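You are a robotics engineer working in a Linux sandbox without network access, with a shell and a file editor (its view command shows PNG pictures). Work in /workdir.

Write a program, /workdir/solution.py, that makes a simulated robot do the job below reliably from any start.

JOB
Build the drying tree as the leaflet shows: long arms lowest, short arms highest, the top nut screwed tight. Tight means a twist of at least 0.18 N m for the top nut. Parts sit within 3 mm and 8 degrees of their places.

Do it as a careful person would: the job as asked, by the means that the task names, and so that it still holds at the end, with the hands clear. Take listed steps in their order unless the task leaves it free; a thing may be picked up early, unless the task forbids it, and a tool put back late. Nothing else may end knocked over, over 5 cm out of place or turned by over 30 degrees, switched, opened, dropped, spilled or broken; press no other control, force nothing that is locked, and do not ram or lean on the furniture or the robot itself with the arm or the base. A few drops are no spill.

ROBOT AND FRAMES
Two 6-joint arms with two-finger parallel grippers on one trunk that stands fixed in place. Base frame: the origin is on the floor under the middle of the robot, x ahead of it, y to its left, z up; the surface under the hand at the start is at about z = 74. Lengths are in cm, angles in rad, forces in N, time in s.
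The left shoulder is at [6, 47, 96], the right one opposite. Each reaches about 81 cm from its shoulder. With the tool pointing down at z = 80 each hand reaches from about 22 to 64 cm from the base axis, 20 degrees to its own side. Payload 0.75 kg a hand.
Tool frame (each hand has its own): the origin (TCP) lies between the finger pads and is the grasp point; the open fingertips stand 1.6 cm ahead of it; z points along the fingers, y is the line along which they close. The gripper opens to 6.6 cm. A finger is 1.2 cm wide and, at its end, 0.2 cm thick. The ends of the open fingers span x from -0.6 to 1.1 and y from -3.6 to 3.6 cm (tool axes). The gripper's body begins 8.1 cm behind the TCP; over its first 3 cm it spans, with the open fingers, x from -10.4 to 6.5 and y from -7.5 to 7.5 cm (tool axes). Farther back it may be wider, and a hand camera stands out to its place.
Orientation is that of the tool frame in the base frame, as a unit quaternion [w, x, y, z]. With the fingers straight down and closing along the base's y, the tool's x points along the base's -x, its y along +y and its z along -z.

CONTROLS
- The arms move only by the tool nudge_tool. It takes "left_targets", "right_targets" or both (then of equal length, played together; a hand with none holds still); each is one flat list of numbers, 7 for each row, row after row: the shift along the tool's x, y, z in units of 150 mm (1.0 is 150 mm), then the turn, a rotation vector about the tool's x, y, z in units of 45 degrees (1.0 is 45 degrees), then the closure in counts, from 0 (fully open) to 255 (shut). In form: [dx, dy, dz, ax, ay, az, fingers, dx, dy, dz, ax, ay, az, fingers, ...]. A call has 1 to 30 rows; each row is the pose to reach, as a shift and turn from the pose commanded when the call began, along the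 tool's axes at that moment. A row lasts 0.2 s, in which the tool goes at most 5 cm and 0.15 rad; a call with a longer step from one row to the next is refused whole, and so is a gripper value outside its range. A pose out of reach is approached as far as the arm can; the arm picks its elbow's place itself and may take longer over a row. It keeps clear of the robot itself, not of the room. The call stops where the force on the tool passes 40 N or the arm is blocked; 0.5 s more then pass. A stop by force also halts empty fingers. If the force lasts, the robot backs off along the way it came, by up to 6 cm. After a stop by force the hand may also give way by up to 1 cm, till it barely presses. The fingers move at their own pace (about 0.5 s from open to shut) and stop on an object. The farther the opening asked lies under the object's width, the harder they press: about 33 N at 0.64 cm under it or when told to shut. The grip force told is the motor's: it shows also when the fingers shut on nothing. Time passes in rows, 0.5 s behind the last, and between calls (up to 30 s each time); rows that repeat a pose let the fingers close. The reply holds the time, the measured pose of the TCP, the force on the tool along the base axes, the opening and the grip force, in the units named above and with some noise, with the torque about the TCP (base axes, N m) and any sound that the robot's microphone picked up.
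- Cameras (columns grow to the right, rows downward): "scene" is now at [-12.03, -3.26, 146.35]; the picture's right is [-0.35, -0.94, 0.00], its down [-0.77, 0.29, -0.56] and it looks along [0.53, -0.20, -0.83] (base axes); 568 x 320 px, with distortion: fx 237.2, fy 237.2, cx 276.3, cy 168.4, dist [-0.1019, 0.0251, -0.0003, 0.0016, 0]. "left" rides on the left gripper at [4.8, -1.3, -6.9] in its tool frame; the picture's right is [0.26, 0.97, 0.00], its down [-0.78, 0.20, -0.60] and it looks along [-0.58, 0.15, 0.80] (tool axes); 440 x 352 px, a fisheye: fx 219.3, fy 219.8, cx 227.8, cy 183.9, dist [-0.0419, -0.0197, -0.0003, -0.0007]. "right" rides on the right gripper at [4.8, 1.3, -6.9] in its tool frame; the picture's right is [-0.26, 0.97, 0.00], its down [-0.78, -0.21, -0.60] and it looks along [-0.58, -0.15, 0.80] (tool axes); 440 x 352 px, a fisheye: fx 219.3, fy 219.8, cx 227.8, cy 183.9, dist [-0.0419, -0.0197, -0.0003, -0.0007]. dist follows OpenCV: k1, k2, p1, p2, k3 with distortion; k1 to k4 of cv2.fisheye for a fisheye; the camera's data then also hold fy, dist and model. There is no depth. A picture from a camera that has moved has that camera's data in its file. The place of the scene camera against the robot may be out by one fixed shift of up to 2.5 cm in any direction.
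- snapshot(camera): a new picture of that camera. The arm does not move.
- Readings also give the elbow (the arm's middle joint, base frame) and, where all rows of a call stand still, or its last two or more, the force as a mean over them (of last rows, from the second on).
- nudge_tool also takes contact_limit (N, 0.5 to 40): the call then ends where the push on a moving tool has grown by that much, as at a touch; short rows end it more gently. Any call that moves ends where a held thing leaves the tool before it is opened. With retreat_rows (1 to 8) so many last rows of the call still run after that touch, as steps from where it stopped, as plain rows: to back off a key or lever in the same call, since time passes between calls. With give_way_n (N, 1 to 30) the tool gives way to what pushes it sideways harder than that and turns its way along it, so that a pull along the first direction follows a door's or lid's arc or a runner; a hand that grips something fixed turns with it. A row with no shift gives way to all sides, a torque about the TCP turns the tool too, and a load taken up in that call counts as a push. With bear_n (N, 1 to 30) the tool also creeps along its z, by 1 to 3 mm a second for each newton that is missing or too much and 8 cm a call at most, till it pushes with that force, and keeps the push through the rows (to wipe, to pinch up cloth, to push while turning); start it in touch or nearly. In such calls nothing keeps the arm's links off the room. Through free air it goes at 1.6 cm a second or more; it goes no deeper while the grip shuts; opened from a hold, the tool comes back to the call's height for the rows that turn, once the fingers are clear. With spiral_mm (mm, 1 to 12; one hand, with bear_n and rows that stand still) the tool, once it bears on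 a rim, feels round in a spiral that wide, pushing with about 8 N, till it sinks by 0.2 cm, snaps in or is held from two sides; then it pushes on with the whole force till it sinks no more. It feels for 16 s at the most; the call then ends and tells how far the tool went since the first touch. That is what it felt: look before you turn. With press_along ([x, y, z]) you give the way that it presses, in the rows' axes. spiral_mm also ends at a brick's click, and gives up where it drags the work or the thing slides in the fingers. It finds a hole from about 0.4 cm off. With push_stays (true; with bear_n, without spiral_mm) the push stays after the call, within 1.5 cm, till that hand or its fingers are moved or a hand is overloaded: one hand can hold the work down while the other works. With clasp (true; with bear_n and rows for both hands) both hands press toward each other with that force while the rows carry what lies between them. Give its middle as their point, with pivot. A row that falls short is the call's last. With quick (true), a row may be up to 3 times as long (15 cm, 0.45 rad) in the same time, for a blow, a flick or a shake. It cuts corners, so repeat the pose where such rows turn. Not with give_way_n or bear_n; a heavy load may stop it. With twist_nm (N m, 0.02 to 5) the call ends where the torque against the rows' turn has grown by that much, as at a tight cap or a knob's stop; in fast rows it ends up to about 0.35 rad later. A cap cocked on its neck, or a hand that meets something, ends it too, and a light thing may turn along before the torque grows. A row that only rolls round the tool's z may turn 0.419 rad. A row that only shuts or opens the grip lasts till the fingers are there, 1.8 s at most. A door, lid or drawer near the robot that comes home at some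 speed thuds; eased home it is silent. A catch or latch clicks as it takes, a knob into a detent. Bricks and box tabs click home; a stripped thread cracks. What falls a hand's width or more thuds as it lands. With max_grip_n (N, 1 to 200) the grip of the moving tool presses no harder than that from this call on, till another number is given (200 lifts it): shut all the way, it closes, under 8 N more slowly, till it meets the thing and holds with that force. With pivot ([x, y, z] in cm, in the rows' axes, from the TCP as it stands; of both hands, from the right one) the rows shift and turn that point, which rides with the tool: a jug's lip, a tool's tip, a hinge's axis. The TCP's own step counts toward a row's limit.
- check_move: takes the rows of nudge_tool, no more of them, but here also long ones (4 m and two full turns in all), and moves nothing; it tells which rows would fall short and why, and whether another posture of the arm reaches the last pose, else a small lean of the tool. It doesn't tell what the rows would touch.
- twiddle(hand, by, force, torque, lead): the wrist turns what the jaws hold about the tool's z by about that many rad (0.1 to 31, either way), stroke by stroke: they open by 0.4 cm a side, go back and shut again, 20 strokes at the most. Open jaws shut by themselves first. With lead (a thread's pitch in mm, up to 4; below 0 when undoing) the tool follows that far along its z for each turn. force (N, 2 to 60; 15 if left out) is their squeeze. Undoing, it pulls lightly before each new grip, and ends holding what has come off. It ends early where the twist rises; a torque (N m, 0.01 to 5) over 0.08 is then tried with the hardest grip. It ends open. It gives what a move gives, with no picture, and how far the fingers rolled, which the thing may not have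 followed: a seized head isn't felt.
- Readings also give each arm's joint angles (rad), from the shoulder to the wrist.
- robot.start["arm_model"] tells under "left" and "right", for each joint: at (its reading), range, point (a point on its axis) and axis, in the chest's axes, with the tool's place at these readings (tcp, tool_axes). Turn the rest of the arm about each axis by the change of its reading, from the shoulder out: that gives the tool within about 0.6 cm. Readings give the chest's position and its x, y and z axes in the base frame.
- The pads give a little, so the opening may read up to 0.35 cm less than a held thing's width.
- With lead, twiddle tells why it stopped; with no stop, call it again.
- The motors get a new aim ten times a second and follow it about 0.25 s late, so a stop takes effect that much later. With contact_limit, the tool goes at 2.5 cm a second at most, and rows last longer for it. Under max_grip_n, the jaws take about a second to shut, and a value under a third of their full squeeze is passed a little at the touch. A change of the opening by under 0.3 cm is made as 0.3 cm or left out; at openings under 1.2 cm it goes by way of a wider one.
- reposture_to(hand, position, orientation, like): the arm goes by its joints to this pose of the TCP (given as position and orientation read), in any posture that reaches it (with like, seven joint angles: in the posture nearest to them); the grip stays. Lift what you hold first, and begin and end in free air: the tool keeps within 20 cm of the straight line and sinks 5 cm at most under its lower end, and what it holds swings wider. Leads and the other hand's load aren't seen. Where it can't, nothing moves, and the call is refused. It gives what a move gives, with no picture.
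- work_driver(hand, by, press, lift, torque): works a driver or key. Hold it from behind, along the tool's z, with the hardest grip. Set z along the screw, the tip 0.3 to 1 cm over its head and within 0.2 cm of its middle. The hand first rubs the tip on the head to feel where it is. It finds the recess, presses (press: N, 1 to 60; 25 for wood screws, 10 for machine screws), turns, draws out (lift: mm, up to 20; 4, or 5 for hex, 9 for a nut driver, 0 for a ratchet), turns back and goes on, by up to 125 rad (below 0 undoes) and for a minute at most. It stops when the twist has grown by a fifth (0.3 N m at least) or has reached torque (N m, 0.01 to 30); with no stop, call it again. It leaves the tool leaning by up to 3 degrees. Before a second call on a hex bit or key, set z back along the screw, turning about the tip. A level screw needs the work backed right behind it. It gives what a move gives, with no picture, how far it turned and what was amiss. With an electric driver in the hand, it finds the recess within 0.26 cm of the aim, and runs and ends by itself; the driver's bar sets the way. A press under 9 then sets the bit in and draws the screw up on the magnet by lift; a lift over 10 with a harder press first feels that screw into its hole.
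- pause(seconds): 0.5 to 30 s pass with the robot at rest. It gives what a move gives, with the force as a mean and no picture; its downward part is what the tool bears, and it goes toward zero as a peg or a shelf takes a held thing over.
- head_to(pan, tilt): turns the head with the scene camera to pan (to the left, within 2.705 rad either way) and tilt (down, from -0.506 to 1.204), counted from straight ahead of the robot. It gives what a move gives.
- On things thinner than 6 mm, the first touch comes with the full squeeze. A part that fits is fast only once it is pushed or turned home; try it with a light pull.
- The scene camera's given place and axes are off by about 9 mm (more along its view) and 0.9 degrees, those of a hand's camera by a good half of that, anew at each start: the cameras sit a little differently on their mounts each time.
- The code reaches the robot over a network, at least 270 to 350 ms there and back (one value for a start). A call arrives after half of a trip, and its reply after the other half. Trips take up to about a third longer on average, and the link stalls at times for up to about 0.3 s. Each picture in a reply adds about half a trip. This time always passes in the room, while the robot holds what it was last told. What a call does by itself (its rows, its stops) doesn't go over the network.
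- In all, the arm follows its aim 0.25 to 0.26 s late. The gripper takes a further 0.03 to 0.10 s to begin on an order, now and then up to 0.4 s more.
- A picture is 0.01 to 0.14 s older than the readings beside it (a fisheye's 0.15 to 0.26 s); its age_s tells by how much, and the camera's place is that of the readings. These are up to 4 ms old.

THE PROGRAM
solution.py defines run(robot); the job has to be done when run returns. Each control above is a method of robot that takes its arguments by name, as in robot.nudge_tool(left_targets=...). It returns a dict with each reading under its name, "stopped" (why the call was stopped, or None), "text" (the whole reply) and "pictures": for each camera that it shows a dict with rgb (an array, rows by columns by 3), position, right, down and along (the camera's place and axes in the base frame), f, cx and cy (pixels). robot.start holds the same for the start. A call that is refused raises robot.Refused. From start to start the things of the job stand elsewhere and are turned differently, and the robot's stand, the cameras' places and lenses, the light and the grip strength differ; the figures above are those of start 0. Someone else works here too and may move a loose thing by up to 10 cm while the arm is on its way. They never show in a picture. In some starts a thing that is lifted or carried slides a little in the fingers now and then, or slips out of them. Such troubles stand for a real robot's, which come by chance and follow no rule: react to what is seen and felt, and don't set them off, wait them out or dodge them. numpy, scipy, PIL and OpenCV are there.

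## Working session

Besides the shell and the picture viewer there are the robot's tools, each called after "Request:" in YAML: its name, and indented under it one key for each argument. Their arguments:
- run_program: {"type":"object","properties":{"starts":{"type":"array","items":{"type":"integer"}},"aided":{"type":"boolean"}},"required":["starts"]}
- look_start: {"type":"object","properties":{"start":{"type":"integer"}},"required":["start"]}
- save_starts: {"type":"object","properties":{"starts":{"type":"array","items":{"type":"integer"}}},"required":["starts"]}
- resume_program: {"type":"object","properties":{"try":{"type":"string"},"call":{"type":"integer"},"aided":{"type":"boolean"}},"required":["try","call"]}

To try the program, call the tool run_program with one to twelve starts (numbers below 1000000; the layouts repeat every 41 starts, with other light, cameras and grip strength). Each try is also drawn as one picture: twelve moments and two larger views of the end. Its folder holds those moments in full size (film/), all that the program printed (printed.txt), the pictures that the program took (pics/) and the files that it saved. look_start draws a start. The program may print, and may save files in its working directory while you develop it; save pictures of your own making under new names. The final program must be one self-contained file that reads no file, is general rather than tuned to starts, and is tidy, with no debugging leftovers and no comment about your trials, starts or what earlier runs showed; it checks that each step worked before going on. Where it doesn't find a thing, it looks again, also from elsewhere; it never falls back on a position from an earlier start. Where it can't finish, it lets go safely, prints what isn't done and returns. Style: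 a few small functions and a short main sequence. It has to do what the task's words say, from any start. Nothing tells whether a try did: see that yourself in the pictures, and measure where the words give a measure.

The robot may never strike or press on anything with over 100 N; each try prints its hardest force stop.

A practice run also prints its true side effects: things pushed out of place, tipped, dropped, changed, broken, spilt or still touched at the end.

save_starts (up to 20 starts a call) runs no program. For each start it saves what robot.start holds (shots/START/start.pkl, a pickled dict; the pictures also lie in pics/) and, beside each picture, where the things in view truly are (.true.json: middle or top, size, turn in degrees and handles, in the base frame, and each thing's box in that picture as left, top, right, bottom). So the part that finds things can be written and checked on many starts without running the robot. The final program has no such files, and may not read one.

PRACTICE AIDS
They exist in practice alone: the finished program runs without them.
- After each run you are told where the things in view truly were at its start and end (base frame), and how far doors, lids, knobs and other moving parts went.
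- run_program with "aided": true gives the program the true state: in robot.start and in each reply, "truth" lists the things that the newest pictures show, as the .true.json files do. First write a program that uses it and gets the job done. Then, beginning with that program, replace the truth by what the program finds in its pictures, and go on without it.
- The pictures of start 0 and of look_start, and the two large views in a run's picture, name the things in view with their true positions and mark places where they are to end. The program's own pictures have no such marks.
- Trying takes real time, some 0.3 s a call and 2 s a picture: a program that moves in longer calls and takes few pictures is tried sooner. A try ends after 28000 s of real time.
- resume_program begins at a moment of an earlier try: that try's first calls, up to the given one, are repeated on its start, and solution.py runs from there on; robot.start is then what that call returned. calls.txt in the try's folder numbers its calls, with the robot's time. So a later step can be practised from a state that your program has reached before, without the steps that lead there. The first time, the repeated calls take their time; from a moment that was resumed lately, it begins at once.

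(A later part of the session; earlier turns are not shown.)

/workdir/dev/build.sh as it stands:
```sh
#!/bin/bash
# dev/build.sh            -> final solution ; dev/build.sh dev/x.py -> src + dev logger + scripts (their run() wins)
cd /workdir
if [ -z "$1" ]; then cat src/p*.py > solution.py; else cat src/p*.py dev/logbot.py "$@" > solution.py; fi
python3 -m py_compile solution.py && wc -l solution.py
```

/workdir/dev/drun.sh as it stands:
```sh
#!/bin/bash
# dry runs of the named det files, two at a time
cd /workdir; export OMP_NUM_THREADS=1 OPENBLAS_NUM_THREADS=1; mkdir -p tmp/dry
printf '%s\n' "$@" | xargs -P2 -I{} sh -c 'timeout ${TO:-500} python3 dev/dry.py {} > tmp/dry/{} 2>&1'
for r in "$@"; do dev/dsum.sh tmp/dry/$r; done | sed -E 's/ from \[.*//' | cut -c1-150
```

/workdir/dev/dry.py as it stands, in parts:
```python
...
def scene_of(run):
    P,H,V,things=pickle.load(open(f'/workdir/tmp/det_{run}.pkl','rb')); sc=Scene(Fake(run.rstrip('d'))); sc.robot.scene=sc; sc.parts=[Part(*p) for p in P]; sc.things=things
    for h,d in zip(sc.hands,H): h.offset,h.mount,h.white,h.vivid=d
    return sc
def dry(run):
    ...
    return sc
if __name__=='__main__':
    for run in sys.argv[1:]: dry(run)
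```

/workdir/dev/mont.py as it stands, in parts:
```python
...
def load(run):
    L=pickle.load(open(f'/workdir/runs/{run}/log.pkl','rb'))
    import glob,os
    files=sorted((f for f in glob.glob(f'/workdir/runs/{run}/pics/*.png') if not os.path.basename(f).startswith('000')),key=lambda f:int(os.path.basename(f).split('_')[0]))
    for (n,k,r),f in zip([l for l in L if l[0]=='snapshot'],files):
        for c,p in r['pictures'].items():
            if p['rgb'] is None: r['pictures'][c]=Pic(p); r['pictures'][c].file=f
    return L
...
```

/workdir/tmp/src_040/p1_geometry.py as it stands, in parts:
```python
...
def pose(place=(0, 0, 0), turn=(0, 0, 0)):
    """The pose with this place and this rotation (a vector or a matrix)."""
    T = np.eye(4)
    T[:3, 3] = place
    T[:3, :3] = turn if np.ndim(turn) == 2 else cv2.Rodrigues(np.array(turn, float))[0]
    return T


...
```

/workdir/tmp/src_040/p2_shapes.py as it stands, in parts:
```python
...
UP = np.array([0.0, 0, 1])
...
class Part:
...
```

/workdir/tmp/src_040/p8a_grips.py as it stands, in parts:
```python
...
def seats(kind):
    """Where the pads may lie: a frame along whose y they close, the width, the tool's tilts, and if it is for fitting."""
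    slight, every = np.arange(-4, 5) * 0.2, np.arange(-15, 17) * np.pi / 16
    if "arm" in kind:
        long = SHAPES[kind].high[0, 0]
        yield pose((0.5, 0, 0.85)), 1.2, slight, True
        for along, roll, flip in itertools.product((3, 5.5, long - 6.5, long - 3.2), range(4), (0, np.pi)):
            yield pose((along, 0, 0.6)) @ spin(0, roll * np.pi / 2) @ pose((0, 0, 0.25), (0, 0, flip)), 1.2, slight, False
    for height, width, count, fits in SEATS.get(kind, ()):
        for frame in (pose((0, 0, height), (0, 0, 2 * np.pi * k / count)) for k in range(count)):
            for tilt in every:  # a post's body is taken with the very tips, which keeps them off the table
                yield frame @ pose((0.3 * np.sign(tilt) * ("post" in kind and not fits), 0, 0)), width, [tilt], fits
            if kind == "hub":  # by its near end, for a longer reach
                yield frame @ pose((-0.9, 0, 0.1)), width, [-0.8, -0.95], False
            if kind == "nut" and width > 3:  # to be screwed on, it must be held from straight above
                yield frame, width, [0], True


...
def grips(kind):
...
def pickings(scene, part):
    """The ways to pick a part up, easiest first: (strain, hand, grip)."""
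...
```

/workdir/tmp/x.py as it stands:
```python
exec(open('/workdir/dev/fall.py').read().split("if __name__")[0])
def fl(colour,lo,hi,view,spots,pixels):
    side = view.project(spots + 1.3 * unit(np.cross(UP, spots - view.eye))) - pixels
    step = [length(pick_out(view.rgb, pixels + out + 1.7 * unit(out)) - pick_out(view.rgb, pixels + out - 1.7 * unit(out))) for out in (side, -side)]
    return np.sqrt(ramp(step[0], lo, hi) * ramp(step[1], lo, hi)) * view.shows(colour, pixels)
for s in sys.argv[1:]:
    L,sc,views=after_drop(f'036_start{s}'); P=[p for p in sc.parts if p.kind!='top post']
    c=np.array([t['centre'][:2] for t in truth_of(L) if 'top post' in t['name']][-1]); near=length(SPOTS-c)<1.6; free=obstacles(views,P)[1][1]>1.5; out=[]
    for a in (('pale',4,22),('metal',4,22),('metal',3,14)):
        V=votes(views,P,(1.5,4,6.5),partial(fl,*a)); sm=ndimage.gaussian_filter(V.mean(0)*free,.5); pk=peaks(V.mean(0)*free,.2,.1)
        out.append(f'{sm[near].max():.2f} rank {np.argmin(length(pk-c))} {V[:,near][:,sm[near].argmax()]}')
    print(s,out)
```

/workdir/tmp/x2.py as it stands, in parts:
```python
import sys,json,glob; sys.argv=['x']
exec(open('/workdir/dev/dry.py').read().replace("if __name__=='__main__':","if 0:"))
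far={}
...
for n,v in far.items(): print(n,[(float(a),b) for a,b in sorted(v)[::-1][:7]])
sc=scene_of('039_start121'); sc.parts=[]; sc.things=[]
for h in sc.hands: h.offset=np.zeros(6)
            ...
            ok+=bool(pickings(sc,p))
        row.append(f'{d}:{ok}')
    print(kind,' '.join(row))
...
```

```bash
cd /workdir && cat > tmp/x3.py <<'E'
import sys,json,glob; sys.argv=['x']
exec(open('/workdir/dev/dry.py').read().replace("if __name__=='__main__':","if 0:"))
O=[]
for f in sorted(glob.glob('/workdir/tmp/det_03[789]*.pkl')):
    P,H,V,things=pickle.load(open(f,'rb')); O+=[h[0] for h in H]
O=np.array(O); print(len(O),O.mean(0).round(3),O.std(0).round(3),O.min(0).round(3),O.max(0).round(3))
sc=scene_of('039_start121'); sc.parts=[]; sc.things=[]
sc.hands=sc.hands[1:]; rng=np.random.default_rng(1)
for kind,ds in (('hub',range(68,77)),('dish',range(66,73)),('nut',range(70,76)),('post',range(72,77))):
    row=[]
    for d in ds:
        ok=0
        for k in range(20):
            sc.hands[0].offset=O[k%len(O)]
            p=Part(kind,pose((6+d*np.cos(.5),-47+d*np.sin(.5),74),rng.uniform(0,6.3)*UP)); sc.parts=[p]
            ok+=bool(pickings(sc,p))
        row.append(f'{d}:{ok}')
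    print(kind,len(grips(kind)),' '.join(row))
E
python3 tmp/x3.py 2>&1 | cut -c1-500; sed -n 1,140p src/p8b_handling.py
```

```text
38 [ 0.   -0.   -0.01 -0.01  0.01 -0.01] [0.02 0.   0.01 0.04 0.03 0.04] [-0.03 -0.01 -0.02 -0.11 -0.05 -0.1 ] [0.05 0.01 0.01 0.08 0.07 0.08]
hub 272 68:20 69:20 70:20 71:11 72:15 73:14 74:0 75:0 76:0
dish 112 66:20 67:20 68:20 69:20 70:20 71:0 72:0
nut 800 70:20 71:20 72:20 73:20 74:0 75:0
post 1488 72:20 73:20 74:20 75:19 76:4


# ------------------------------------------------------------------ taking and passing a part

def lookalikes(part):
    """Moves after which most of a part's edges lie where they did."""
    slides = [pose((far, 0, 0)) for far in (-1.6, -0.8, 0.8, 1.6) if "arm" in part.kind]
    turns = [spin(2, k * np.pi / 8) for k in (-1, 1, 2) if part.shape.turns == 4]
    return [part.T @ move @ inverse(part.T) for move in slides + turns]


def find_near(scene, part, views, its_leeway):
    """Corrects a part's pose by some pictures from close by; the newest of them must show it, too."""
    guesses = [nudged(np.eye(4), part.middle, step) for step in scene.chance.multivariate_normal(np.zeros(6), its_leeway, 24)]
    best = refit([part], views, its_leeway, scene.parts, lookalikes(part), guesses)
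    if best.share < 0.42 or not best.still_there:
        raise Lost(part, "is not where it was seen")
    part.T = best.parts[0].T


def close_views(scene, hand, spots, first, margin):
    """A picture of some spots, with two more from a little aside, or from far enough to see past the dish."""
    far = 14 if hand.held and hand.held.kind == "dish" else 5
    asides = [hand.tool @ pose(step) for step in scene.chance.uniform((-far, -far, -4), (far, far, 1), (600, 3))]
    return [first] + look_over(scene, hand, spots + 0.2 * unit(first.eye - spots), 2, asides, [first], margin, apart=3)


def examine(scene, hand, part, its_leeway):
    """Corrects the pose of the part before a hand, by pictures from there and from aside; gives the pictures."""
    first = scene.look(hand)
    find_near(scene, part, [first], its_leeway)
    views = close_views(scene, hand, part.skin, first, 1.8)
    find_near(scene, part, views, its_leeway)
    return views


def squared(hold, grip):
    """The pose nearest to a hold in which the part lies flat between the pads."""
    return nudged(grip.hold, PAD, screw(pose(-PAD) @ hold @ inverse(grip.hold) @ pose(PAD)) * [1, 0, 1, 0, 1, 0])


def take(scene, hand, part, grip, its_leeway):
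    """Looks at a part from close by, closes the jaws on it and checks that they hold it."""
    def before(far):
        posture = joints_for(hand.side, part.surfaced @ inverse(grip.hold))
        if Space(scene, hand, [part]).fitted(grip.width + SPARE).clearance(posture) < -0.3:
            raise NoWay(f"the {part.kind} cannot be taken as it lies now")
        return backed(part.T @ inverse(grip.hold), far)

    if hand.closure:
        hand.jaws(OPEN, max_grip_n=200)
    travel(scene, hand, joints_for(hand.side, before(4.5)))
    views = examine(scene, hand, part, its_leeway)
    if length(gap(hand.tool, before(4.5)) * [1, 1, 1, 8, 8, 8]) > 2:
        travel(scene, hand, joints_for(hand.side, before(4.5)), 1.2)
    hand.closure = 255 * max(1 - (grip.width + SPARE) / OPEN, 0)
    hand.glide(before(2.4), speed=0.6)
    find_near(scene, part, views + [scene.look(hand)], its_leeway)
    hand.glide(before(1.0), speed=0.6)
    if hand.settle(before(0) @ pose(PAD), pose(PAD)):
        hand.jaws(0)
    if abs(hand.width + 0.09 - grip.width) > min(0.1 + 0.06 * grip.width, 0.3):
        hand.jaws(grip.width + SPARE)
        hand.glide(backed(hand.tool, 4), speed=1)
        raise Lost(part, "was missed by the jaws")
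    hand.held, hand.grip, hand.hold = part, grip, squared(inverse(hand.tool) @ part.T, grip)


def let_go(hand, spare=1.0, far=3.5):
    """Opens the jaws a little and draws back."""
    hand.held = None
    hand.relax()
    hand.jaws(hand.grip.width + spare)
    hand.glide(backed(hand.tool, far), speed=0.8)


def take_from_table(scene, hand, part, grip):
    scene.tries.update([(part, hand), (part, hand, grip)])
    park(scene, hand.fellow)
    take(scene, hand, part, grip, leeway((0.8, 0.8, 0.25), 0.15 if part.fallen == 1 else (0.02, 0.02, 0.1)))


def check_hold(scene, hand, views):
    """Measures how the part sits in the jaws, if the pictures show that."""
    part = Part(hand.held.kind, squared(hand.hold, hand.grip))
    about_pads = tied([part], PAD, leeway((0.25, 0.03, 0.25), (0, 0.1, 0.005)), 0.3)
    guesses = [nudged(np.eye(4), PAD, step) for step in scene.chance.normal(0, (0.5, 0, 0.5, 0, 0.25, 0), (25, 6))]
    best = refit([part], [view.inside for view in views], about_pads, (), lookalikes(part) * ("arm" in part.kind), guesses, doubt=6.5)
    hand.hold = (best.parts[0] if best.share > 0.42 else part).T
    hand.held.T = hand.tool @ hand.hold


def best_meeting(scene, giver, work):
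    """The giver's posture and the other hand's grip for an easy handover after which the least work is left."""
    taker, part = giver.fellow, giver.held
    wanted = [grip for grip in grips(part.kind) if work(grip) < HOPELESS and room_between(giver, giver.hold, giver.width, grip) > 0.8]
    for _, group in itertools.groupby(sorted(wanted, key=work), lambda grip: work(grip) // HANDOVER):
        if ways := list(itertools.islice(meetings(scene, giver, list(group)), 50)):
            return min(ways, key=lambda way: way[0] + work(way[2]) + scene.tries[part, taker, way[2]])[1:]


def hand_over(scene, giver, work):
    """Passes the held part to the other hand; tells whether it did."""
    taker, part = giver.fellow, giver.held
    for _ in range(3):
        park(scene, taker)
        check_hold(scene, giver, [scene.look(giver)])
        posture, grip = best_meeting(scene, giver, work) or (None, None)
        if grip is None:
            break
        scene.tries[part, taker, grip] += 1
        try:
            travel(scene, giver, posture)
            check_hold(scene, giver, [scene.look(giver)])
            take(scene, taker, part, grip, leeway(0.5, 0.03))
        except (Lost, NoWay):
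            if not giver.held:
                raise
            continue
        let_go(giver, SPARE)
        park(scene, giver)
        return True
    return False


# ------------------------------------------------------------------ fitting a part onto another

SEARCH = [(0, 0)] * 2 + [0.1 * np.sqrt(1 + 0.7 * k) * spin(2, 2.4 * k)[:2, 0] for k in range(30)]


def places_on(base, kind):
    """Where a part belongs on its base, in every way that it fits; the nut belongs where its thread takes."""
    if "arm" in kind:
        return HOLES
    height = {"dish": 1.2, "hub": 7.5, "nut": 10.3}.get(kind, 3.0 if base.kind == "foot" else 9.5)
    count = SHAPES[kind].turns or 12
    return [pose((0, 0, height), (0, 0, ("post" in kind) * np.pi / 4 + 2 * np.pi * k / count)) for k in range(count)]


def mouths_of(base, kind):
```

```bash
cd /workdir && python3 - <<'E'
import re
f='src/p8a_grips.py'; s=open(f).read()
s=s.replace("width, [-0.8, -0.95], False","width, [-0.6, -0.66, -0.72, -0.8, -0.95], False")
open(f,'w').write(s)
E
sed -i "s/(('hub',range(68,77)),.*/(('hub',range(68,77)),):/" tmp/x3.py; python3 tmp/x3.py | tail -1;  TO=280 timeout 560 dev/drun.sh 039_start121 039_start120 039_start89 039_start90; grep -i hub tmp/dry/039_start121 tmp/dry/039_start120 | cut -c1-140
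```

```text
hub 296 68:20 69:20 70:20 71:20 72:20 73:17 74:0 75:0 76:0
039_start121: [1217|2818s|114c] DONE takes 35 hand 9/9 put 3 trouble 0 clear 0 left 5 site [31.12 -7.87 -0.18]
039_start120: [1203|2796s|111c] DONE takes 33 hand 8/8 put 2 trouble 0 clear 0 left 5 site [31.12 -7.87  0.61]
039_start89: [1151|2671s|100c] DONE takes 32 hand 9/9 put 1 trouble 0 clear 0 left 4 site [31.12 -7.87 -0.18]
039_start90: [1100|2577s|96c] DONE takes 30 hand 6/6 put 2 trouble 0 clear 0 left 3 site [31.12 -7.87 -0.18]
tmp/dry/039_start121:[187|400s|25c] 4 hub
tmp/dry/039_start121:[187|400s|26c]   take hub@56,-40,75 right tilt 0 w5.9 fit at [ 0.  -0.   1.2]
tmp/dry/039_start121:[477|1051s|50c] 10 hub
tmp/dry/039_start121:[477|1051s|50c]   take hub@62,-12,75 right tilt 22 w5.9 fit at [0.  0.  1.2]
tmp/dry/039_start121:[789|1767s|77c] 16 hub
tmp/dry/039_start121:[791|1774s|78c]   take hub@63,6,75 left tilt 34 w5.9 - at [-0.6  0.6  1.2]
tmp/dry/039_start121:[815|1819s|84c]   put hub@54,10,75
tmp/dry/039_start121:[815|1819s|85c]   take hub@54,10,75 left tilt 34 w5.9 fit at [0.  0.  1.2]
tmp/dry/039_start120:[197|429s|32c] 4 hub
tmp/dry/039_start120:[197|429s|33c]   take hub@51,-34,75 right tilt 0 w5.9 fit at [-0.   0.   1.2]
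tmp/dry/039_start120:[469|1031s|56c] 10 hub
tmp/dry/039_start120:[469|1031s|57c]   take hub@74,-28,75 right tilt 34 w5.9 fit at [-0.   0.   1.2]
tmp/dry/039_start120:[752|1675s|78c] 16 hub
tmp/dry/039_start120:[752|1675s|78c]   take hub@60,-11,75 right tilt 34 w5.9 fit at [ 0.  -0.   1.2]
```

```bash
cd /workdir && rm -rf tmp/src_040 && cp -r src tmp/src_040 && dev/build.sh dev/trace.py dev/job.py
```

```text
2305 solution.py
```

Request:
run_program:
  starts: [63,64,65,66,79,80,124,125]

```text
start 63: the program ran to its end; ended at 3115 s after 1433 calls; force stops 0; side effects: none; picture: runs/040_start63/film.png
truly, at the start (base frame, cm): drying tree foot middle [36.6, 4.6, 76.9], turned 70.0 degrees; drip dish middle [66.0, 26.9, 74.8], turned 86.0 degrees; post middle [48.5, -9.2, 80.1], turned -71.0 degrees; hub middle [60.0, -5.3, 75.0], turned -141.0 degrees; long arm middle [37.3, 23.8, 76.5], turned 8.0 degrees; long arm middle [39.3, -16.5, 74.6], turned 2.0 degrees; long arm middle [36.8, 27.3, 76.5], turned 8.0 degrees; long arm middle [33.9, -28.6, 76.5], turned 1.0 degrees; post middle [61.3, -15.6, 80.1], turned -70.0 degrees; hub middle [56.3, -42.7, 75.0], turned -15.0 degrees; medium arm middle [34.8, 30.7, 76.5], turned 8.0 degrees; medium arm middle [32.5, -32.2, 76.5], turned 1.0 degrees; medium arm middle [34.3, 34.2, 76.5], turned 8.0 degrees; medium arm middle [32.5, -35.8, 76.5], turned 1.0 degrees; threaded top post middle [46.1, -35.0, 79.5], turned -71.0 degrees; hub middle [49.3, -25.5, 75.0], turned -9.0 degrees
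truly, at the end (base frame, cm): drying tree foot middle [30.6, 7.5, 76.9], turned 64.0 degrees; drip dish middle [30.6, 7.6, 76.0], turned -36.0 degrees; post middle [30.6, 7.5, 83.1], turned -26.0 degrees; hub middle [30.6, 7.6, 104.5], turned -158.0 degrees; long arm middle [20.3, 4.1, 86.3], turned -161.0 degrees; long arm middle [27.2, 17.8, 86.3], turned 109.0 degrees; long arm middle [40.8, 11.0, 86.3], turned 19.0 degrees; long arm middle [34.0, -2.7, 86.3], turned -71.0 degrees; post middle [30.6, 7.5, 92.6], turned -69.0 degrees; hub middle [30.6, 7.6, 85.5], turned 109.0 degrees; medium arm middle [22.1, 11.4, 95.8], turned 155.0 degrees; medium arm middle [26.7, -0.9, 95.8], turned -115.0 degrees; medium arm middle [34.5, 16.0, 95.8], turned 65.0 degrees; medium arm middle [39.0, 3.6, 95.8], turned -25.0 degrees; threaded top post middle [30.6, 7.5, 101.5], turned -112.0 degrees; hub middle [30.6, 7.6, 95.0], turned 155.0 degrees
21 parts, tight True {'pecks': 25}
[1433] end; real 4527 s, cpu 259 s, 304 MB

start 64: the program ran to its end; ended at 2392 s after 1013 calls; force stops 0; side effects: none; picture: runs/040_start64/film.png
truly, at the start (base frame, cm): drying tree foot middle [36.4, -9.3, 76.9], turned 120.0 degrees; drip dish middle [58.1, 1.9, 74.8], turned 173.0 degrees; post middle [63.3, -29.6, 80.1], turned -96.0 degrees; hub middle [49.7, -30.7, 75.0], turned 84.0 degrees; long arm middle [35.7, 6.2, 76.5], turned -4.0 degrees; long arm middle [33.1, -41.2, 76.5], turned 12.0 degrees; long arm middle [52.3, 21.5, 74.6], turned 98.0 degrees; long arm middle [33.9, -44.8, 76.5], turned 12.0 degrees; post middle [66.1, -38.1, 80.1], turned -91.0 degrees; hub middle [60.5, -22.4, 75.0], turned -44.0 degrees; medium arm middle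 [34.7, 13.5, 76.5], turned -4.0 degrees; medium arm middle [33.1, -48.6, 76.5], turned 12.0 degrees; medium arm middle [35.0, 17.1, 76.5], turned -4.0 degrees; medium arm middle [33.9, -52.1, 76.5], turned 12.0 degrees; threaded top post middle [59.2, -51.7, 79.5], turned -73.0 degrees; hub middle [49.0, -51.8, 75.0], turned -84.0 degrees
truly, at the end (base frame, cm): drying tree foot middle [31.1, -8.0, 76.9], turned 125.0 degrees; drip dish middle [31.0, -8.0, 76.0], turned -114.0 degrees; post middle [31.1, -8.0, 83.1], turned 125.0 degrees; hub middle [31.1, -8.0, 85.5], turned 170.0 degrees; long arm middle [33.0, 2.7, 86.3], turned 80.0 degrees; long arm middle [41.8, -9.8, 86.3], turned -10.0 degrees; long arm middle [20.5, -6.2, 86.3], turned 170.0 degrees; long arm middle [29.3, -18.6, 86.3], turned -100.0 degrees; hub middle [60.5, -22.4, 75.0], turned -44.0 degrees; medium arm middle [34.7, 13.5, 76.5], turned -4.0 degrees; medium arm middle [33.1, -48.6, 76.5], turned 12.0 degrees; medium arm middle [35.0, 17.1, 76.5], turned -4.0 degrees; medium arm middle [33.9, -52.1, 76.5], turned 12.0 degrees; threaded top post middle [59.2, -51.7, 79.5], turned -73.0 degrees; hub middle [49.0, -51.8, 75.0], turned -84.0 degrees; short arm middle [40.6, 36.0, 74.6], turned 35.0 degrees
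too many troubles, the last: no post has been found
8 parts, tight False {'troubles': 6, 'pecks': 19}
[1013] end; real 2749 s, cpu 650 s, 453 MB

start 65: the program ran to its end; ended at 3504 s after 1631 calls; force stops 0; side effects: none; picture: runs/040_start65/film.png
truly, at the start (base frame, cm): drying tree foot middle [49.9, 0.7, 76.9], turned -79.0 degrees; drip dish middle [56.3, 20.0, 74.8], turned -90.0 degrees; post middle [58.2, -17.0, 80.1], turned -129.0 degrees; hub middle [49.6, -16.3, 75.0], turned -103.0 degrees; long arm middle [36.5, 17.0, 76.5], turned 0.0 degrees; long arm middle [30.7, -19.8, 74.6], turned 4.0 degrees; long arm middle [28.6, 2.7, 74.6], turned -88.0 degrees; long arm middle [36.5, -30.6, 76.5], turned 0.0 degrees; post middle [63.8, -17.4, 80.1], turned -116.0 degrees; hub middle [52.1, -27.5, 75.0], turned -73.0 degrees; medium arm middle [35.0, 24.2, 76.5], turned 0.0 degrees; medium arm middle [35.0, -34.2, 76.5], turned 0.0 degrees; medium arm middle [35.0, 27.8, 76.5], turned 0.0 degrees; medium arm middle [31.3, -55.1, 74.6], turned -14.0 degrees; threaded top post middle [72.9, -25.3, 79.5], turned -66.0 degrees; hub middle [63.2, -44.8, 75.0], turned 60.0 degrees
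truly, at the end (base frame, cm): drying tree foot middle [31.6, -8.1, 76.9], turned -100.0 degrees; drip dish middle [31.5, -8.0, 76.0], turned 141.0 degrees; hub middle [31.6, -8.1, 95.0], turned -98.0 degrees; long arm middle [22.9, -14.5, 86.3], turned -143.0 degrees; long arm middle [25.1, 0.6, 86.3], turned 127.0 degrees; long arm middle [38.0, -16.8, 86.3], turned -53.0 degrees; long arm middle [40.2, -1.6, 86.3], turned 37.0 degrees; post middle [31.6, -8.1, 92.6], turned 38.0 degrees; hub middle [31.5, -8.1, 85.5], turned 127.0 degrees; medium arm middle [40.8, -9.3, 95.8], turned -8.0 degrees; medium arm middle [22.3, -6.8, 95.8], turned 172.0 degrees; medium arm middle [32.8, 1.1, 95.8], turned 82.0 degrees; medium arm middle [30.3, -17.3, 95.8], turned -98.0 degrees; threaded top post middle [31.6, -8.1, 101.5], turned 85.0 degrees; hub middle [31.6, -8.1, 104.5], turned -52.0 degrees; short arm middle [36.4, -14.3, 105.4], turned -52.0 degrees
21 parts, tight True {'pecks': 27, 'troubles': 1}
[1631] end; real 4891 s, cpu 297 s, 307 MB

start 66: the program ran to its end; ended at 3019 s after 1389 calls; force stops 0; side effects: none; picture: runs/040_start66/film.png
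truly, at the start (base frame, cm): drying tree foot middle [41.6, -12.2, 76.9], turned -108.0 degrees; drip dish middle [60.7, 7.1, 74.8], turned 91.0 degrees; post middle [54.8, -18.5, 80.1], turned -103.0 degrees; hub middle [65.6, -16.9, 75.0], turned -12.0 degrees; long arm middle [59.3, 26.9, 74.6], turned 121.0 degrees; long arm middle [41.5, -27.0, 76.5], turned 0.0 degrees; long arm middle [40.7, 18.7, 76.5], turned -9.0 degrees; long arm middle [41.5, -30.6, 76.5], turned 0.0 degrees; post middle [63.4, -28.4, 80.1], turned -101.0 degrees; hub middle [58.8, -36.9, 75.0], turned 178.0 degrees; medium arm middle [39.8, 22.5, 76.5], turned -9.0 degrees; medium arm middle [40.0, -34.2, 76.5], turned 0.0 degrees; medium arm middle [40.4, 26.0, 76.5], turned -9.0 degrees; medium arm middle [40.0, -37.8, 76.5], turned 0.0 degrees; threaded top post middle [55.5, -25.9, 79.5], turned -103.0 degrees; hub middle [70.9, -44.6, 75.0], turned 58.0 degrees
truly, at the end (base frame, cm): drying tree foot middle [31.4, -8.0, 76.9], turned -107.0 degrees; drip dish middle [31.3, -7.9, 76.0], turned 12.0 degrees; post middle [31.4, -8.0, 83.1], turned -106.0 degrees; hub middle [31.4, -8.0, 104.5], turned 31.0 degrees; long arm middle [40.9, -2.8, 86.3], turned 29.0 degrees; long arm middle [21.9, -13.1, 86.3], turned -151.0 degrees; long arm middle [36.6, -17.5, 86.3], turned -61.0 degrees; long arm middle [26.2, 1.5, 86.3], turned 119.0 degrees; post middle [31.4, -8.0, 92.6], turned 31.0 degrees; hub middle [31.4, -8.0, 85.5], turned -61.0 degrees; medium arm middle [33.8, 1.0, 95.8], turned 75.0 degrees; medium arm middle [22.4, -5.6, 95.8], turned 165.0 degrees; medium arm middle [29.1, -17.0, 95.8], turned -105.0 degrees; medium arm middle [40.4, -10.4, 95.8], turned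 -15.0 degrees; threaded top post middle [31.4, -8.0, 101.5], turned -102.0 degrees; hub middle [31.4, -8.0, 95.0], turned -15.0 degrees
21 parts, tight True {'pecks': 28, 'troubles': 1}
[1389] end; real 4537 s, cpu 265 s, 304 MB

start 79: the program ran to its end; ended at 3694 s after 1725 calls; force stops 0; side effects: none; picture: runs/040_start79/film.png
truly, at the start (base frame, cm): drying tree foot middle [51.1, 4.5, 76.9], turned 31.0 degrees; drip dish middle [55.9, 25.0, 74.8], turned -84.0 degrees; post middle [56.9, -20.9, 80.1], turned -81.0 degrees; hub middle [59.8, -11.2, 75.0], turned -4.0 degrees; long arm middle [35.8, 19.8, 76.5], turned 9.0 degrees; long arm middle [33.8, -21.0, 76.5], turned -1.0 degrees; long arm middle [35.3, 23.3, 76.5], turned 9.0 degrees; long arm middle [42.8, -49.0, 74.6], turned 6.0 degrees; post middle [63.5, -20.5, 80.1], turned -95.0 degrees; hub middle [51.2, -33.6, 75.0], turned -52.0 degrees; medium arm middle [33.2, 26.7, 76.5], turned 9.0 degrees; medium arm middle [32.2, -28.2, 76.5], turned -1.0 degrees; medium arm middle [35.9, 48.5, 74.6], turned -175.0 degrees; medium arm middle [32.1, -31.8, 76.5], turned -1.0 degrees; threaded top post middle [50.9, -19.8, 79.5], turned -119.0 degrees; hub middle [73.9, -27.7, 75.0], turned -78.0 degrees
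truly, at the end (base frame, cm): drying tree foot middle [31.3, -7.9, 76.9], turned 31.0 degrees; drip dish middle [31.3, -8.0, 76.0], turned -87.0 degrees; post middle [31.3, -7.9, 83.1], turned 30.0 degrees; hub middle [31.3, -7.9, 104.5], turned -102.0 degrees; long arm middle [34.1, 2.5, 86.3], turned 75.0 degrees; long arm middle [41.8, -10.7, 86.3], turned -15.0 degrees; long arm middle [20.9, -5.2, 86.3], turned 165.0 degrees; long arm middle [28.6, -18.4, 86.3], turned -105.0 degrees; post middle [31.3, -7.9, 92.6], turned -13.0 degrees; hub middle [31.3, -7.9, 85.5], turned 75.0 degrees; medium arm middle [36.2, -15.9, 95.8], turned -58.0 degrees; medium arm middle [26.4, 0.0, 95.8], turned 122.0 degrees; medium arm middle [39.2, -3.1, 95.8], turned 32.0 degrees; medium arm middle [23.4, -12.8, 95.8], turned -148.0 degrees; threaded top post middle [31.3, -7.9, 101.5], turned -56.0 degrees; hub middle [31.3, -7.9, 95.0], turned 32.0 degrees
21 parts, tight True {'troubles': 3, 'pecks': 39}
[1725] end; real 4968 s, cpu 272 s, 305 MB

start 80: the program ran to its end; ended at 3481 s after 1667 calls; force stops 0; side effects: none; picture: runs/040_start80/film.png
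truly, at the start (base frame, cm): drying tree foot middle [47.8, -6.7, 76.9], turned -91.0 degrees; drip dish middle [64.0, 26.7, 74.8], turned 1.0 degrees; post middle [68.3, -18.9, 80.1], turned -92.0 degrees; hub middle [61.7, -11.7, 75.0], turned -160.0 degrees; long arm middle [41.5, 22.0, 76.5], turned 0.0 degrees; long arm middle [39.9, -25.3, 76.5], turned 3.0 degrees; long arm middle [47.0, 9.8, 74.6], turned 3.0 degrees; long arm middle [40.1, -28.9, 76.5], turned 3.0 degrees; post middle [54.3, -26.6, 80.1], turned -70.0 degrees; hub middle [63.5, 5.7, 75.0], turned 5.0 degrees; medium arm middle [40.0, 29.2, 76.5], turned 0.0 degrees; medium arm middle [34.2, -11.5, 74.6], turned 80.0 degrees; medium arm middle [40.0, 32.8, 76.5], turned 0.0 degrees; medium arm middle [47.3, -56.4, 74.6], turned 9.0 degrees; threaded top post middle [70.6, -27.8, 79.5], turned -76.0 degrees; hub middle [56.1, -39.3, 75.0], turned 75.0 degrees
truly, at the end (base frame, cm): drying tree foot middle [31.3, -8.0, 76.9], turned -92.0 degrees; drip dish middle [31.3, -7.8, 76.0], turned -91.0 degrees; post middle [31.3, -8.0, 92.6], turned -134.0 degrees; hub middle [31.3, -8.0, 95.0], turned -180.0 degrees; long arm middle [23.4, -15.3, 86.3], turned -137.0 degrees; long arm middle [39.3, -0.6, 86.3], turned 43.0 degrees; long arm middle [24.0, 0.0, 86.3], turned 133.0 degrees; long arm middle [38.7, -15.9, 86.3], turned -47.0 degrees; post middle [31.3, -8.0, 83.1], turned 179.0 degrees; hub middle [31.3, -8.0, 104.5], turned -44.0 degrees; medium arm middle [31.3, 1.4, 95.8], turned 90.0 degrees; medium arm middle [40.7, -8.0, 95.8], turned 0.0 degrees; medium arm middle [22.0, -7.9, 95.8], turned -180.0 degrees; medium arm middle [31.3, -17.3, 95.8], turned -90.0 degrees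; threaded top post middle [31.3, -8.0, 101.5], turned 3.0 degrees; hub middle [31.3, -7.9, 85.5], turned -47.0 degrees
21 parts, tight True {'pecks': 24, 'troubles': 1}
[1667] end; real 4913 s, cpu 304 s, 306 MB

start 124: the program ran to its end; ended at 2681 s after 1298 calls; force stops 0; side effects: none; picture: runs/040_start124/film.png
truly, at the start (base frame, cm): drying tree foot middle [41.1, -0.9, 76.9], turned 80.0 degrees; drip dish middle [58.4, 19.5, 74.8], turned -90.0 degrees; post middle [51.1, -22.4, 80.1], turned -66.0 degrees; hub middle [62.2, 3.8, 75.0], turned 80.0 degrees; long arm middle [35.4, -19.7, 74.6], turned -2.0 degrees; long arm middle [33.2, -26.7, 76.5], turned 0.0 degrees; long arm middle [34.4, 19.6, 76.5], turned 3.0 degrees; long arm middle [33.2, -30.3, 76.5], turned 0.0 degrees; post middle [62.8, -20.5, 80.1], turned -95.0 degrees; hub middle [75.2, -33.7, 75.0], turned 117.0 degrees; medium arm middle [32.7, 23.1, 76.5], turned 3.0 degrees; medium arm middle [35.7, -51.8, 74.6], turned 6.0 degrees; medium arm middle [49.1, 34.5, 74.6], turned 137.0 degrees; medium arm middle [31.6, -37.5, 76.5], turned 0.0 degrees; threaded top post middle [60.1, -37.1, 79.5], turned -55.0 degrees; hub middle [49.0, -34.6, 75.0], turned -27.0 degrees
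truly, at the end (base frame, cm): drying tree foot middle [30.9, -8.2, 76.9], turned 78.0 degrees; drip dish middle [30.9, -8.3, 76.0], turned -138.0 degrees; post middle [30.9, -8.2, 83.1], turned -12.0 degrees; hub middle [30.9, -8.2, 95.0], turned 80.0 degrees; long arm middle [36.8, -17.2, 86.3], turned -57.0 degrees; long arm middle [39.8, -2.2, 86.3], turned 33.0 degrees; long arm middle [21.8, -14.1, 86.3], turned -147.0 degrees; long arm middle [24.9, 0.9, 86.3], turned 123.0 degrees; post middle [30.9, -8.2, 92.6], turned -145.0 degrees; hub middle [30.9, -8.2, 104.5], turned 125.0 degrees; medium arm middle [32.4, 1.0, 95.8], turned 80.0 degrees; medium arm middle [29.3, -17.4, 95.8], turned -100.0 degrees; medium arm middle [40.0, -9.7, 95.8], turned -10.0 degrees; medium arm middle [21.7, -6.6, 95.8], turned 170.0 degrees; threaded top post middle [30.9, -8.2, 101.5], turned 172.0 degrees; hub middle [30.8, -8.2, 85.5], turned 33.0 degrees
21 parts, tight True {'pecks': 25}
[1298] end; real 4065 s, cpu 211 s, 302 MB

start 125: the program ran to its end; ended at 3618 s after 1708 calls; force stops 0; side effects: none; picture: runs/040_start125/film.png
truly, at the start (base frame, cm): drying tree foot middle [42.4, -10.4, 76.9], turned -88.0 degrees; drip dish middle [53.9, 17.5, 74.8], turned 70.0 degrees; post middle [51.4, -28.2, 80.1], turned -100.0 degrees; hub middle [57.6, -20.2, 75.0], turned -131.0 degrees; long arm middle [28.6, 5.0, 74.8], turned -31.0 degrees; long arm middle [30.1, -28.4, 76.5], turned -6.0 degrees; long arm middle [28.4, 12.4, 76.5], turned -29.0 degrees; long arm middle [29.7, -32.0, 76.5], turned -6.0 degrees; post middle [45.2, -28.6, 80.1], turned -104.0 degrees; hub middle [25.6, -61.9, 75.0], turned -78.0 degrees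; medium arm middle [26.5, -3.6, 74.6], turned -56.0 degrees; medium arm middle [27.8, -35.4, 76.5], turned -6.0 degrees; medium arm middle [30.6, 19.5, 76.5], turned -29.0 degrees; medium arm middle [27.5, -39.0, 76.5], turned -6.0 degrees; threaded top post middle [55.1, -43.1, 79.5], turned -89.0 degrees; hub middle [47.1, -40.4, 75.0], turned -131.0 degrees
truly, at the end (base frame, cm): drying tree foot middle [37.4, -17.6, 76.9], turned -67.0 degrees; drip dish middle [37.4, -17.6, 76.0], turned 68.0 degrees; post middle [37.4, -17.7, 92.6], turned 161.0 degrees; hub middle [37.4, -17.6, 85.5], turned 69.0 degrees; long arm middle [27.3, -13.8, 86.3], turned 159.0 degrees; long arm middle [41.3, -7.6, 86.3], turned 69.0 degrees; long arm middle [33.5, -27.7, 86.3], turned -111.0 degrees; post middle [37.4, -17.7, 83.1], turned -66.0 degrees; hub middle [37.4, -17.7, 104.5], turned -109.0 degrees; medium arm middle [29.0, -21.7, 95.8], turned -154.0 degrees; medium arm middle [33.3, -9.3, 95.8], turned 116.0 degrees; medium arm middle [45.7, -13.6, 95.8], turned 26.0 degrees; medium arm middle [41.4, -26.0, 95.8], turned -64.0 degrees; threaded top post middle [37.4, -17.7, 101.5], turned 28.0 degrees; hub middle [37.4, -17.7, 95.0], turned -154.0 degrees; short arm middle [44.7, -20.2, 105.4], turned -19.0 degrees
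21 parts, tight True {'pecks': 38, 'troubles': 2}
[1708] end; real 5041 s, cpu 336 s, 307 MB
```

```bash
cd /workdir; grep -H TROUBLE runs/040_*/trace.txt | cut -c1-200; echo; grep -n "9 post" runs/040_start64/trace.txt | head -1; sed -n "$(grep -n '9 post' runs/040_start64/trace.txt | head -1 | cut -d: -f1),\$p" runs/040_start64/trace.txt | cut -c1-170 | head -40
```

```text
runs/040_start125/trace.txt:[776|1624s|209c] TROUBLE Dropped: the medium arm has slipped from the right hand  <build add_part fetch hand_over travel follow play>
runs/040_start125/trace.txt:[1148|2389s|266c] TROUBLE Lost: the top post is not where it was seen  <build add_part fetch lift take_from_table take examine find_near>
runs/040_start64/trace.txt:[191|495s|196c] TROUBLE Lost: the dish is not where it was seen  <build add_part fetch lift take_from_table take examine find_near>
runs/040_start64/trace.txt:[659|1473s|351c] TROUBLE Trouble: no post has been found  <build add_part fetch>
runs/040_start64/trace.txt:[730|1650s|412c] TROUBLE Trouble: no post has been found  <build add_part fetch>
runs/040_start64/trace.txt:[799|1828s|473c] TROUBLE Trouble: no post has been found  <build add_part fetch>
runs/040_start64/trace.txt:[870|2016s|533c] TROUBLE Trouble: no post has been found  <build add_part fetch>
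runs/040_start64/trace.txt:[943|2204s|591c] TROUBLE Trouble: no post has been found  <build add_part fetch>
runs/040_start65/trace.txt:[990|2068s|195c] TROUBLE NoWay: the top post cannot be taken as it lies now  <build add_part fetch lift take_from_table take before>
runs/040_start66/trace.txt:[1170|2471s|253c] TROUBLE Lost: the nut is not where it was seen  <build add_part fetch lift take_from_table take examine find_near>
runs/040_start79/trace.txt:[233|516s|92c] TROUBLE Dropped: the dish has slipped from the left hand  <build add_part fetch lift glide shift play>
runs/040_start79/trace.txt:[557|1185s|133c] TROUBLE Dropped: the long arm has slipped from the left hand  <build add_part put_on line_up travel follow play>
runs/040_start79/trace.txt:[898|1890s|178c] TROUBLE Dropped: the medium arm has slipped from the left hand  <build add_part fetch hand_over travel follow play>
runs/040_start80/trace.txt:[1068|2168s|216c] TROUBLE Lost: the top post is not where it was seen  <build add_part put_on line_up measure_stem>

131:[659|1473s|351c] 9 post
[659|1473s|351c] 9 post
[659|1473s|351c] TROUBLE Trouble: no post has been found  <build add_part fetch>
[724|1610s|363c]   tree moved [-0.7   0.01 -0.22] [0.3 1.2 0.4] share 0.67/5
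[724|1610s|406c]   looked again, missing {'post': 1, 'top post': 1}
[730|1650s|409c]     height left 0.03 share 0.09 views 3
[730|1650s|410c]     height left 0.03 share 0.09 views 3
[730|1650s|411c]     height left 0.03 share 0.09 views 3
[730|1650s|411c]     height left 0.03 share 0.09 views 3
[730|1650s|411c]   on tree? 8
[730|1650s|411c] 9 post
[730|1650s|412c] TROUBLE Trouble: no post has been found  <build add_part fetch>
[793|1788s|425c]   tree moved [-0.25 -0.03 -0.06] [-0.4  0.  -0. ] share 0.68/5
[793|1788s|468c]   looked again, missing {'post': 1, 'top post': 1}
[799|1828s|470c]     height left 0.08 share 0.05 views 3
[799|1828s|470c]     height left 0.08 share 0.05 views 3
[799|1828s|471c]     height left 0.08 share 0.05 views 3
[799|1828s|472c]     height left 0.08 share 0.05 views 3
[799|1828s|472c]   on tree? 8
[799|1828s|472c] 9 post
[799|1828s|473c] TROUBLE Trouble: no post has been found  <build add_part fetch>
[864|1975s|485c]   tree moved [-0.08 -0.01 -0.06] [-0.2  0.1 -0.1] share 0.72/5
[864|1975s|527c]   looked again, missing {'post': 1, 'top post': 1}
[870|2016s|529c]     height left 2.64 share 0.09 views 3
[870|2016s|530c]     height left 2.64 share 0.09 views 3
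[870|2016s|531c]     height left 2.64 share 0.09 views 3
[870|2016s|532c]     height left 2.64 share 0.09 views 3
[870|2016s|532c]   on tree? 8
[870|2016s|532c] 9 post
[870|2016s|533c] TROUBLE Trouble: no post has been found  <build add_part fetch>
[936|2161s|545c]   tree moved [-0.   -0.04  0.  ] [ 0.4 -0.1 -0. ] share 0.65/5
[936|2161s|585c]   looked again, missing {'post': 1, 'top post': 1}
[943|2204s|587c]     height left 0.01 share 0.02 views 3
[943|2204s|588c]     height left 0.01 share 0.02 views 3
[943|2204s|589c]     height left 0.01 share 0.02 views 3
[943|2204s|590c]     height left 0.01 share 0.02 views 3
[943|2204s|590c]   on tree? 8
[943|2204s|590c] 9 post
[943|2204s|591c] TROUBLE Trouble: no post has been found  <build add_part fetch>
[1006|2348s|603c]   tree moved [-0.17 -0.07 -0.11] [-0.5  0.1 -0.1] share 0.68/5
[1006|2348s|645c]   looked again, missing {'post': 1, 'top post': 1}
```

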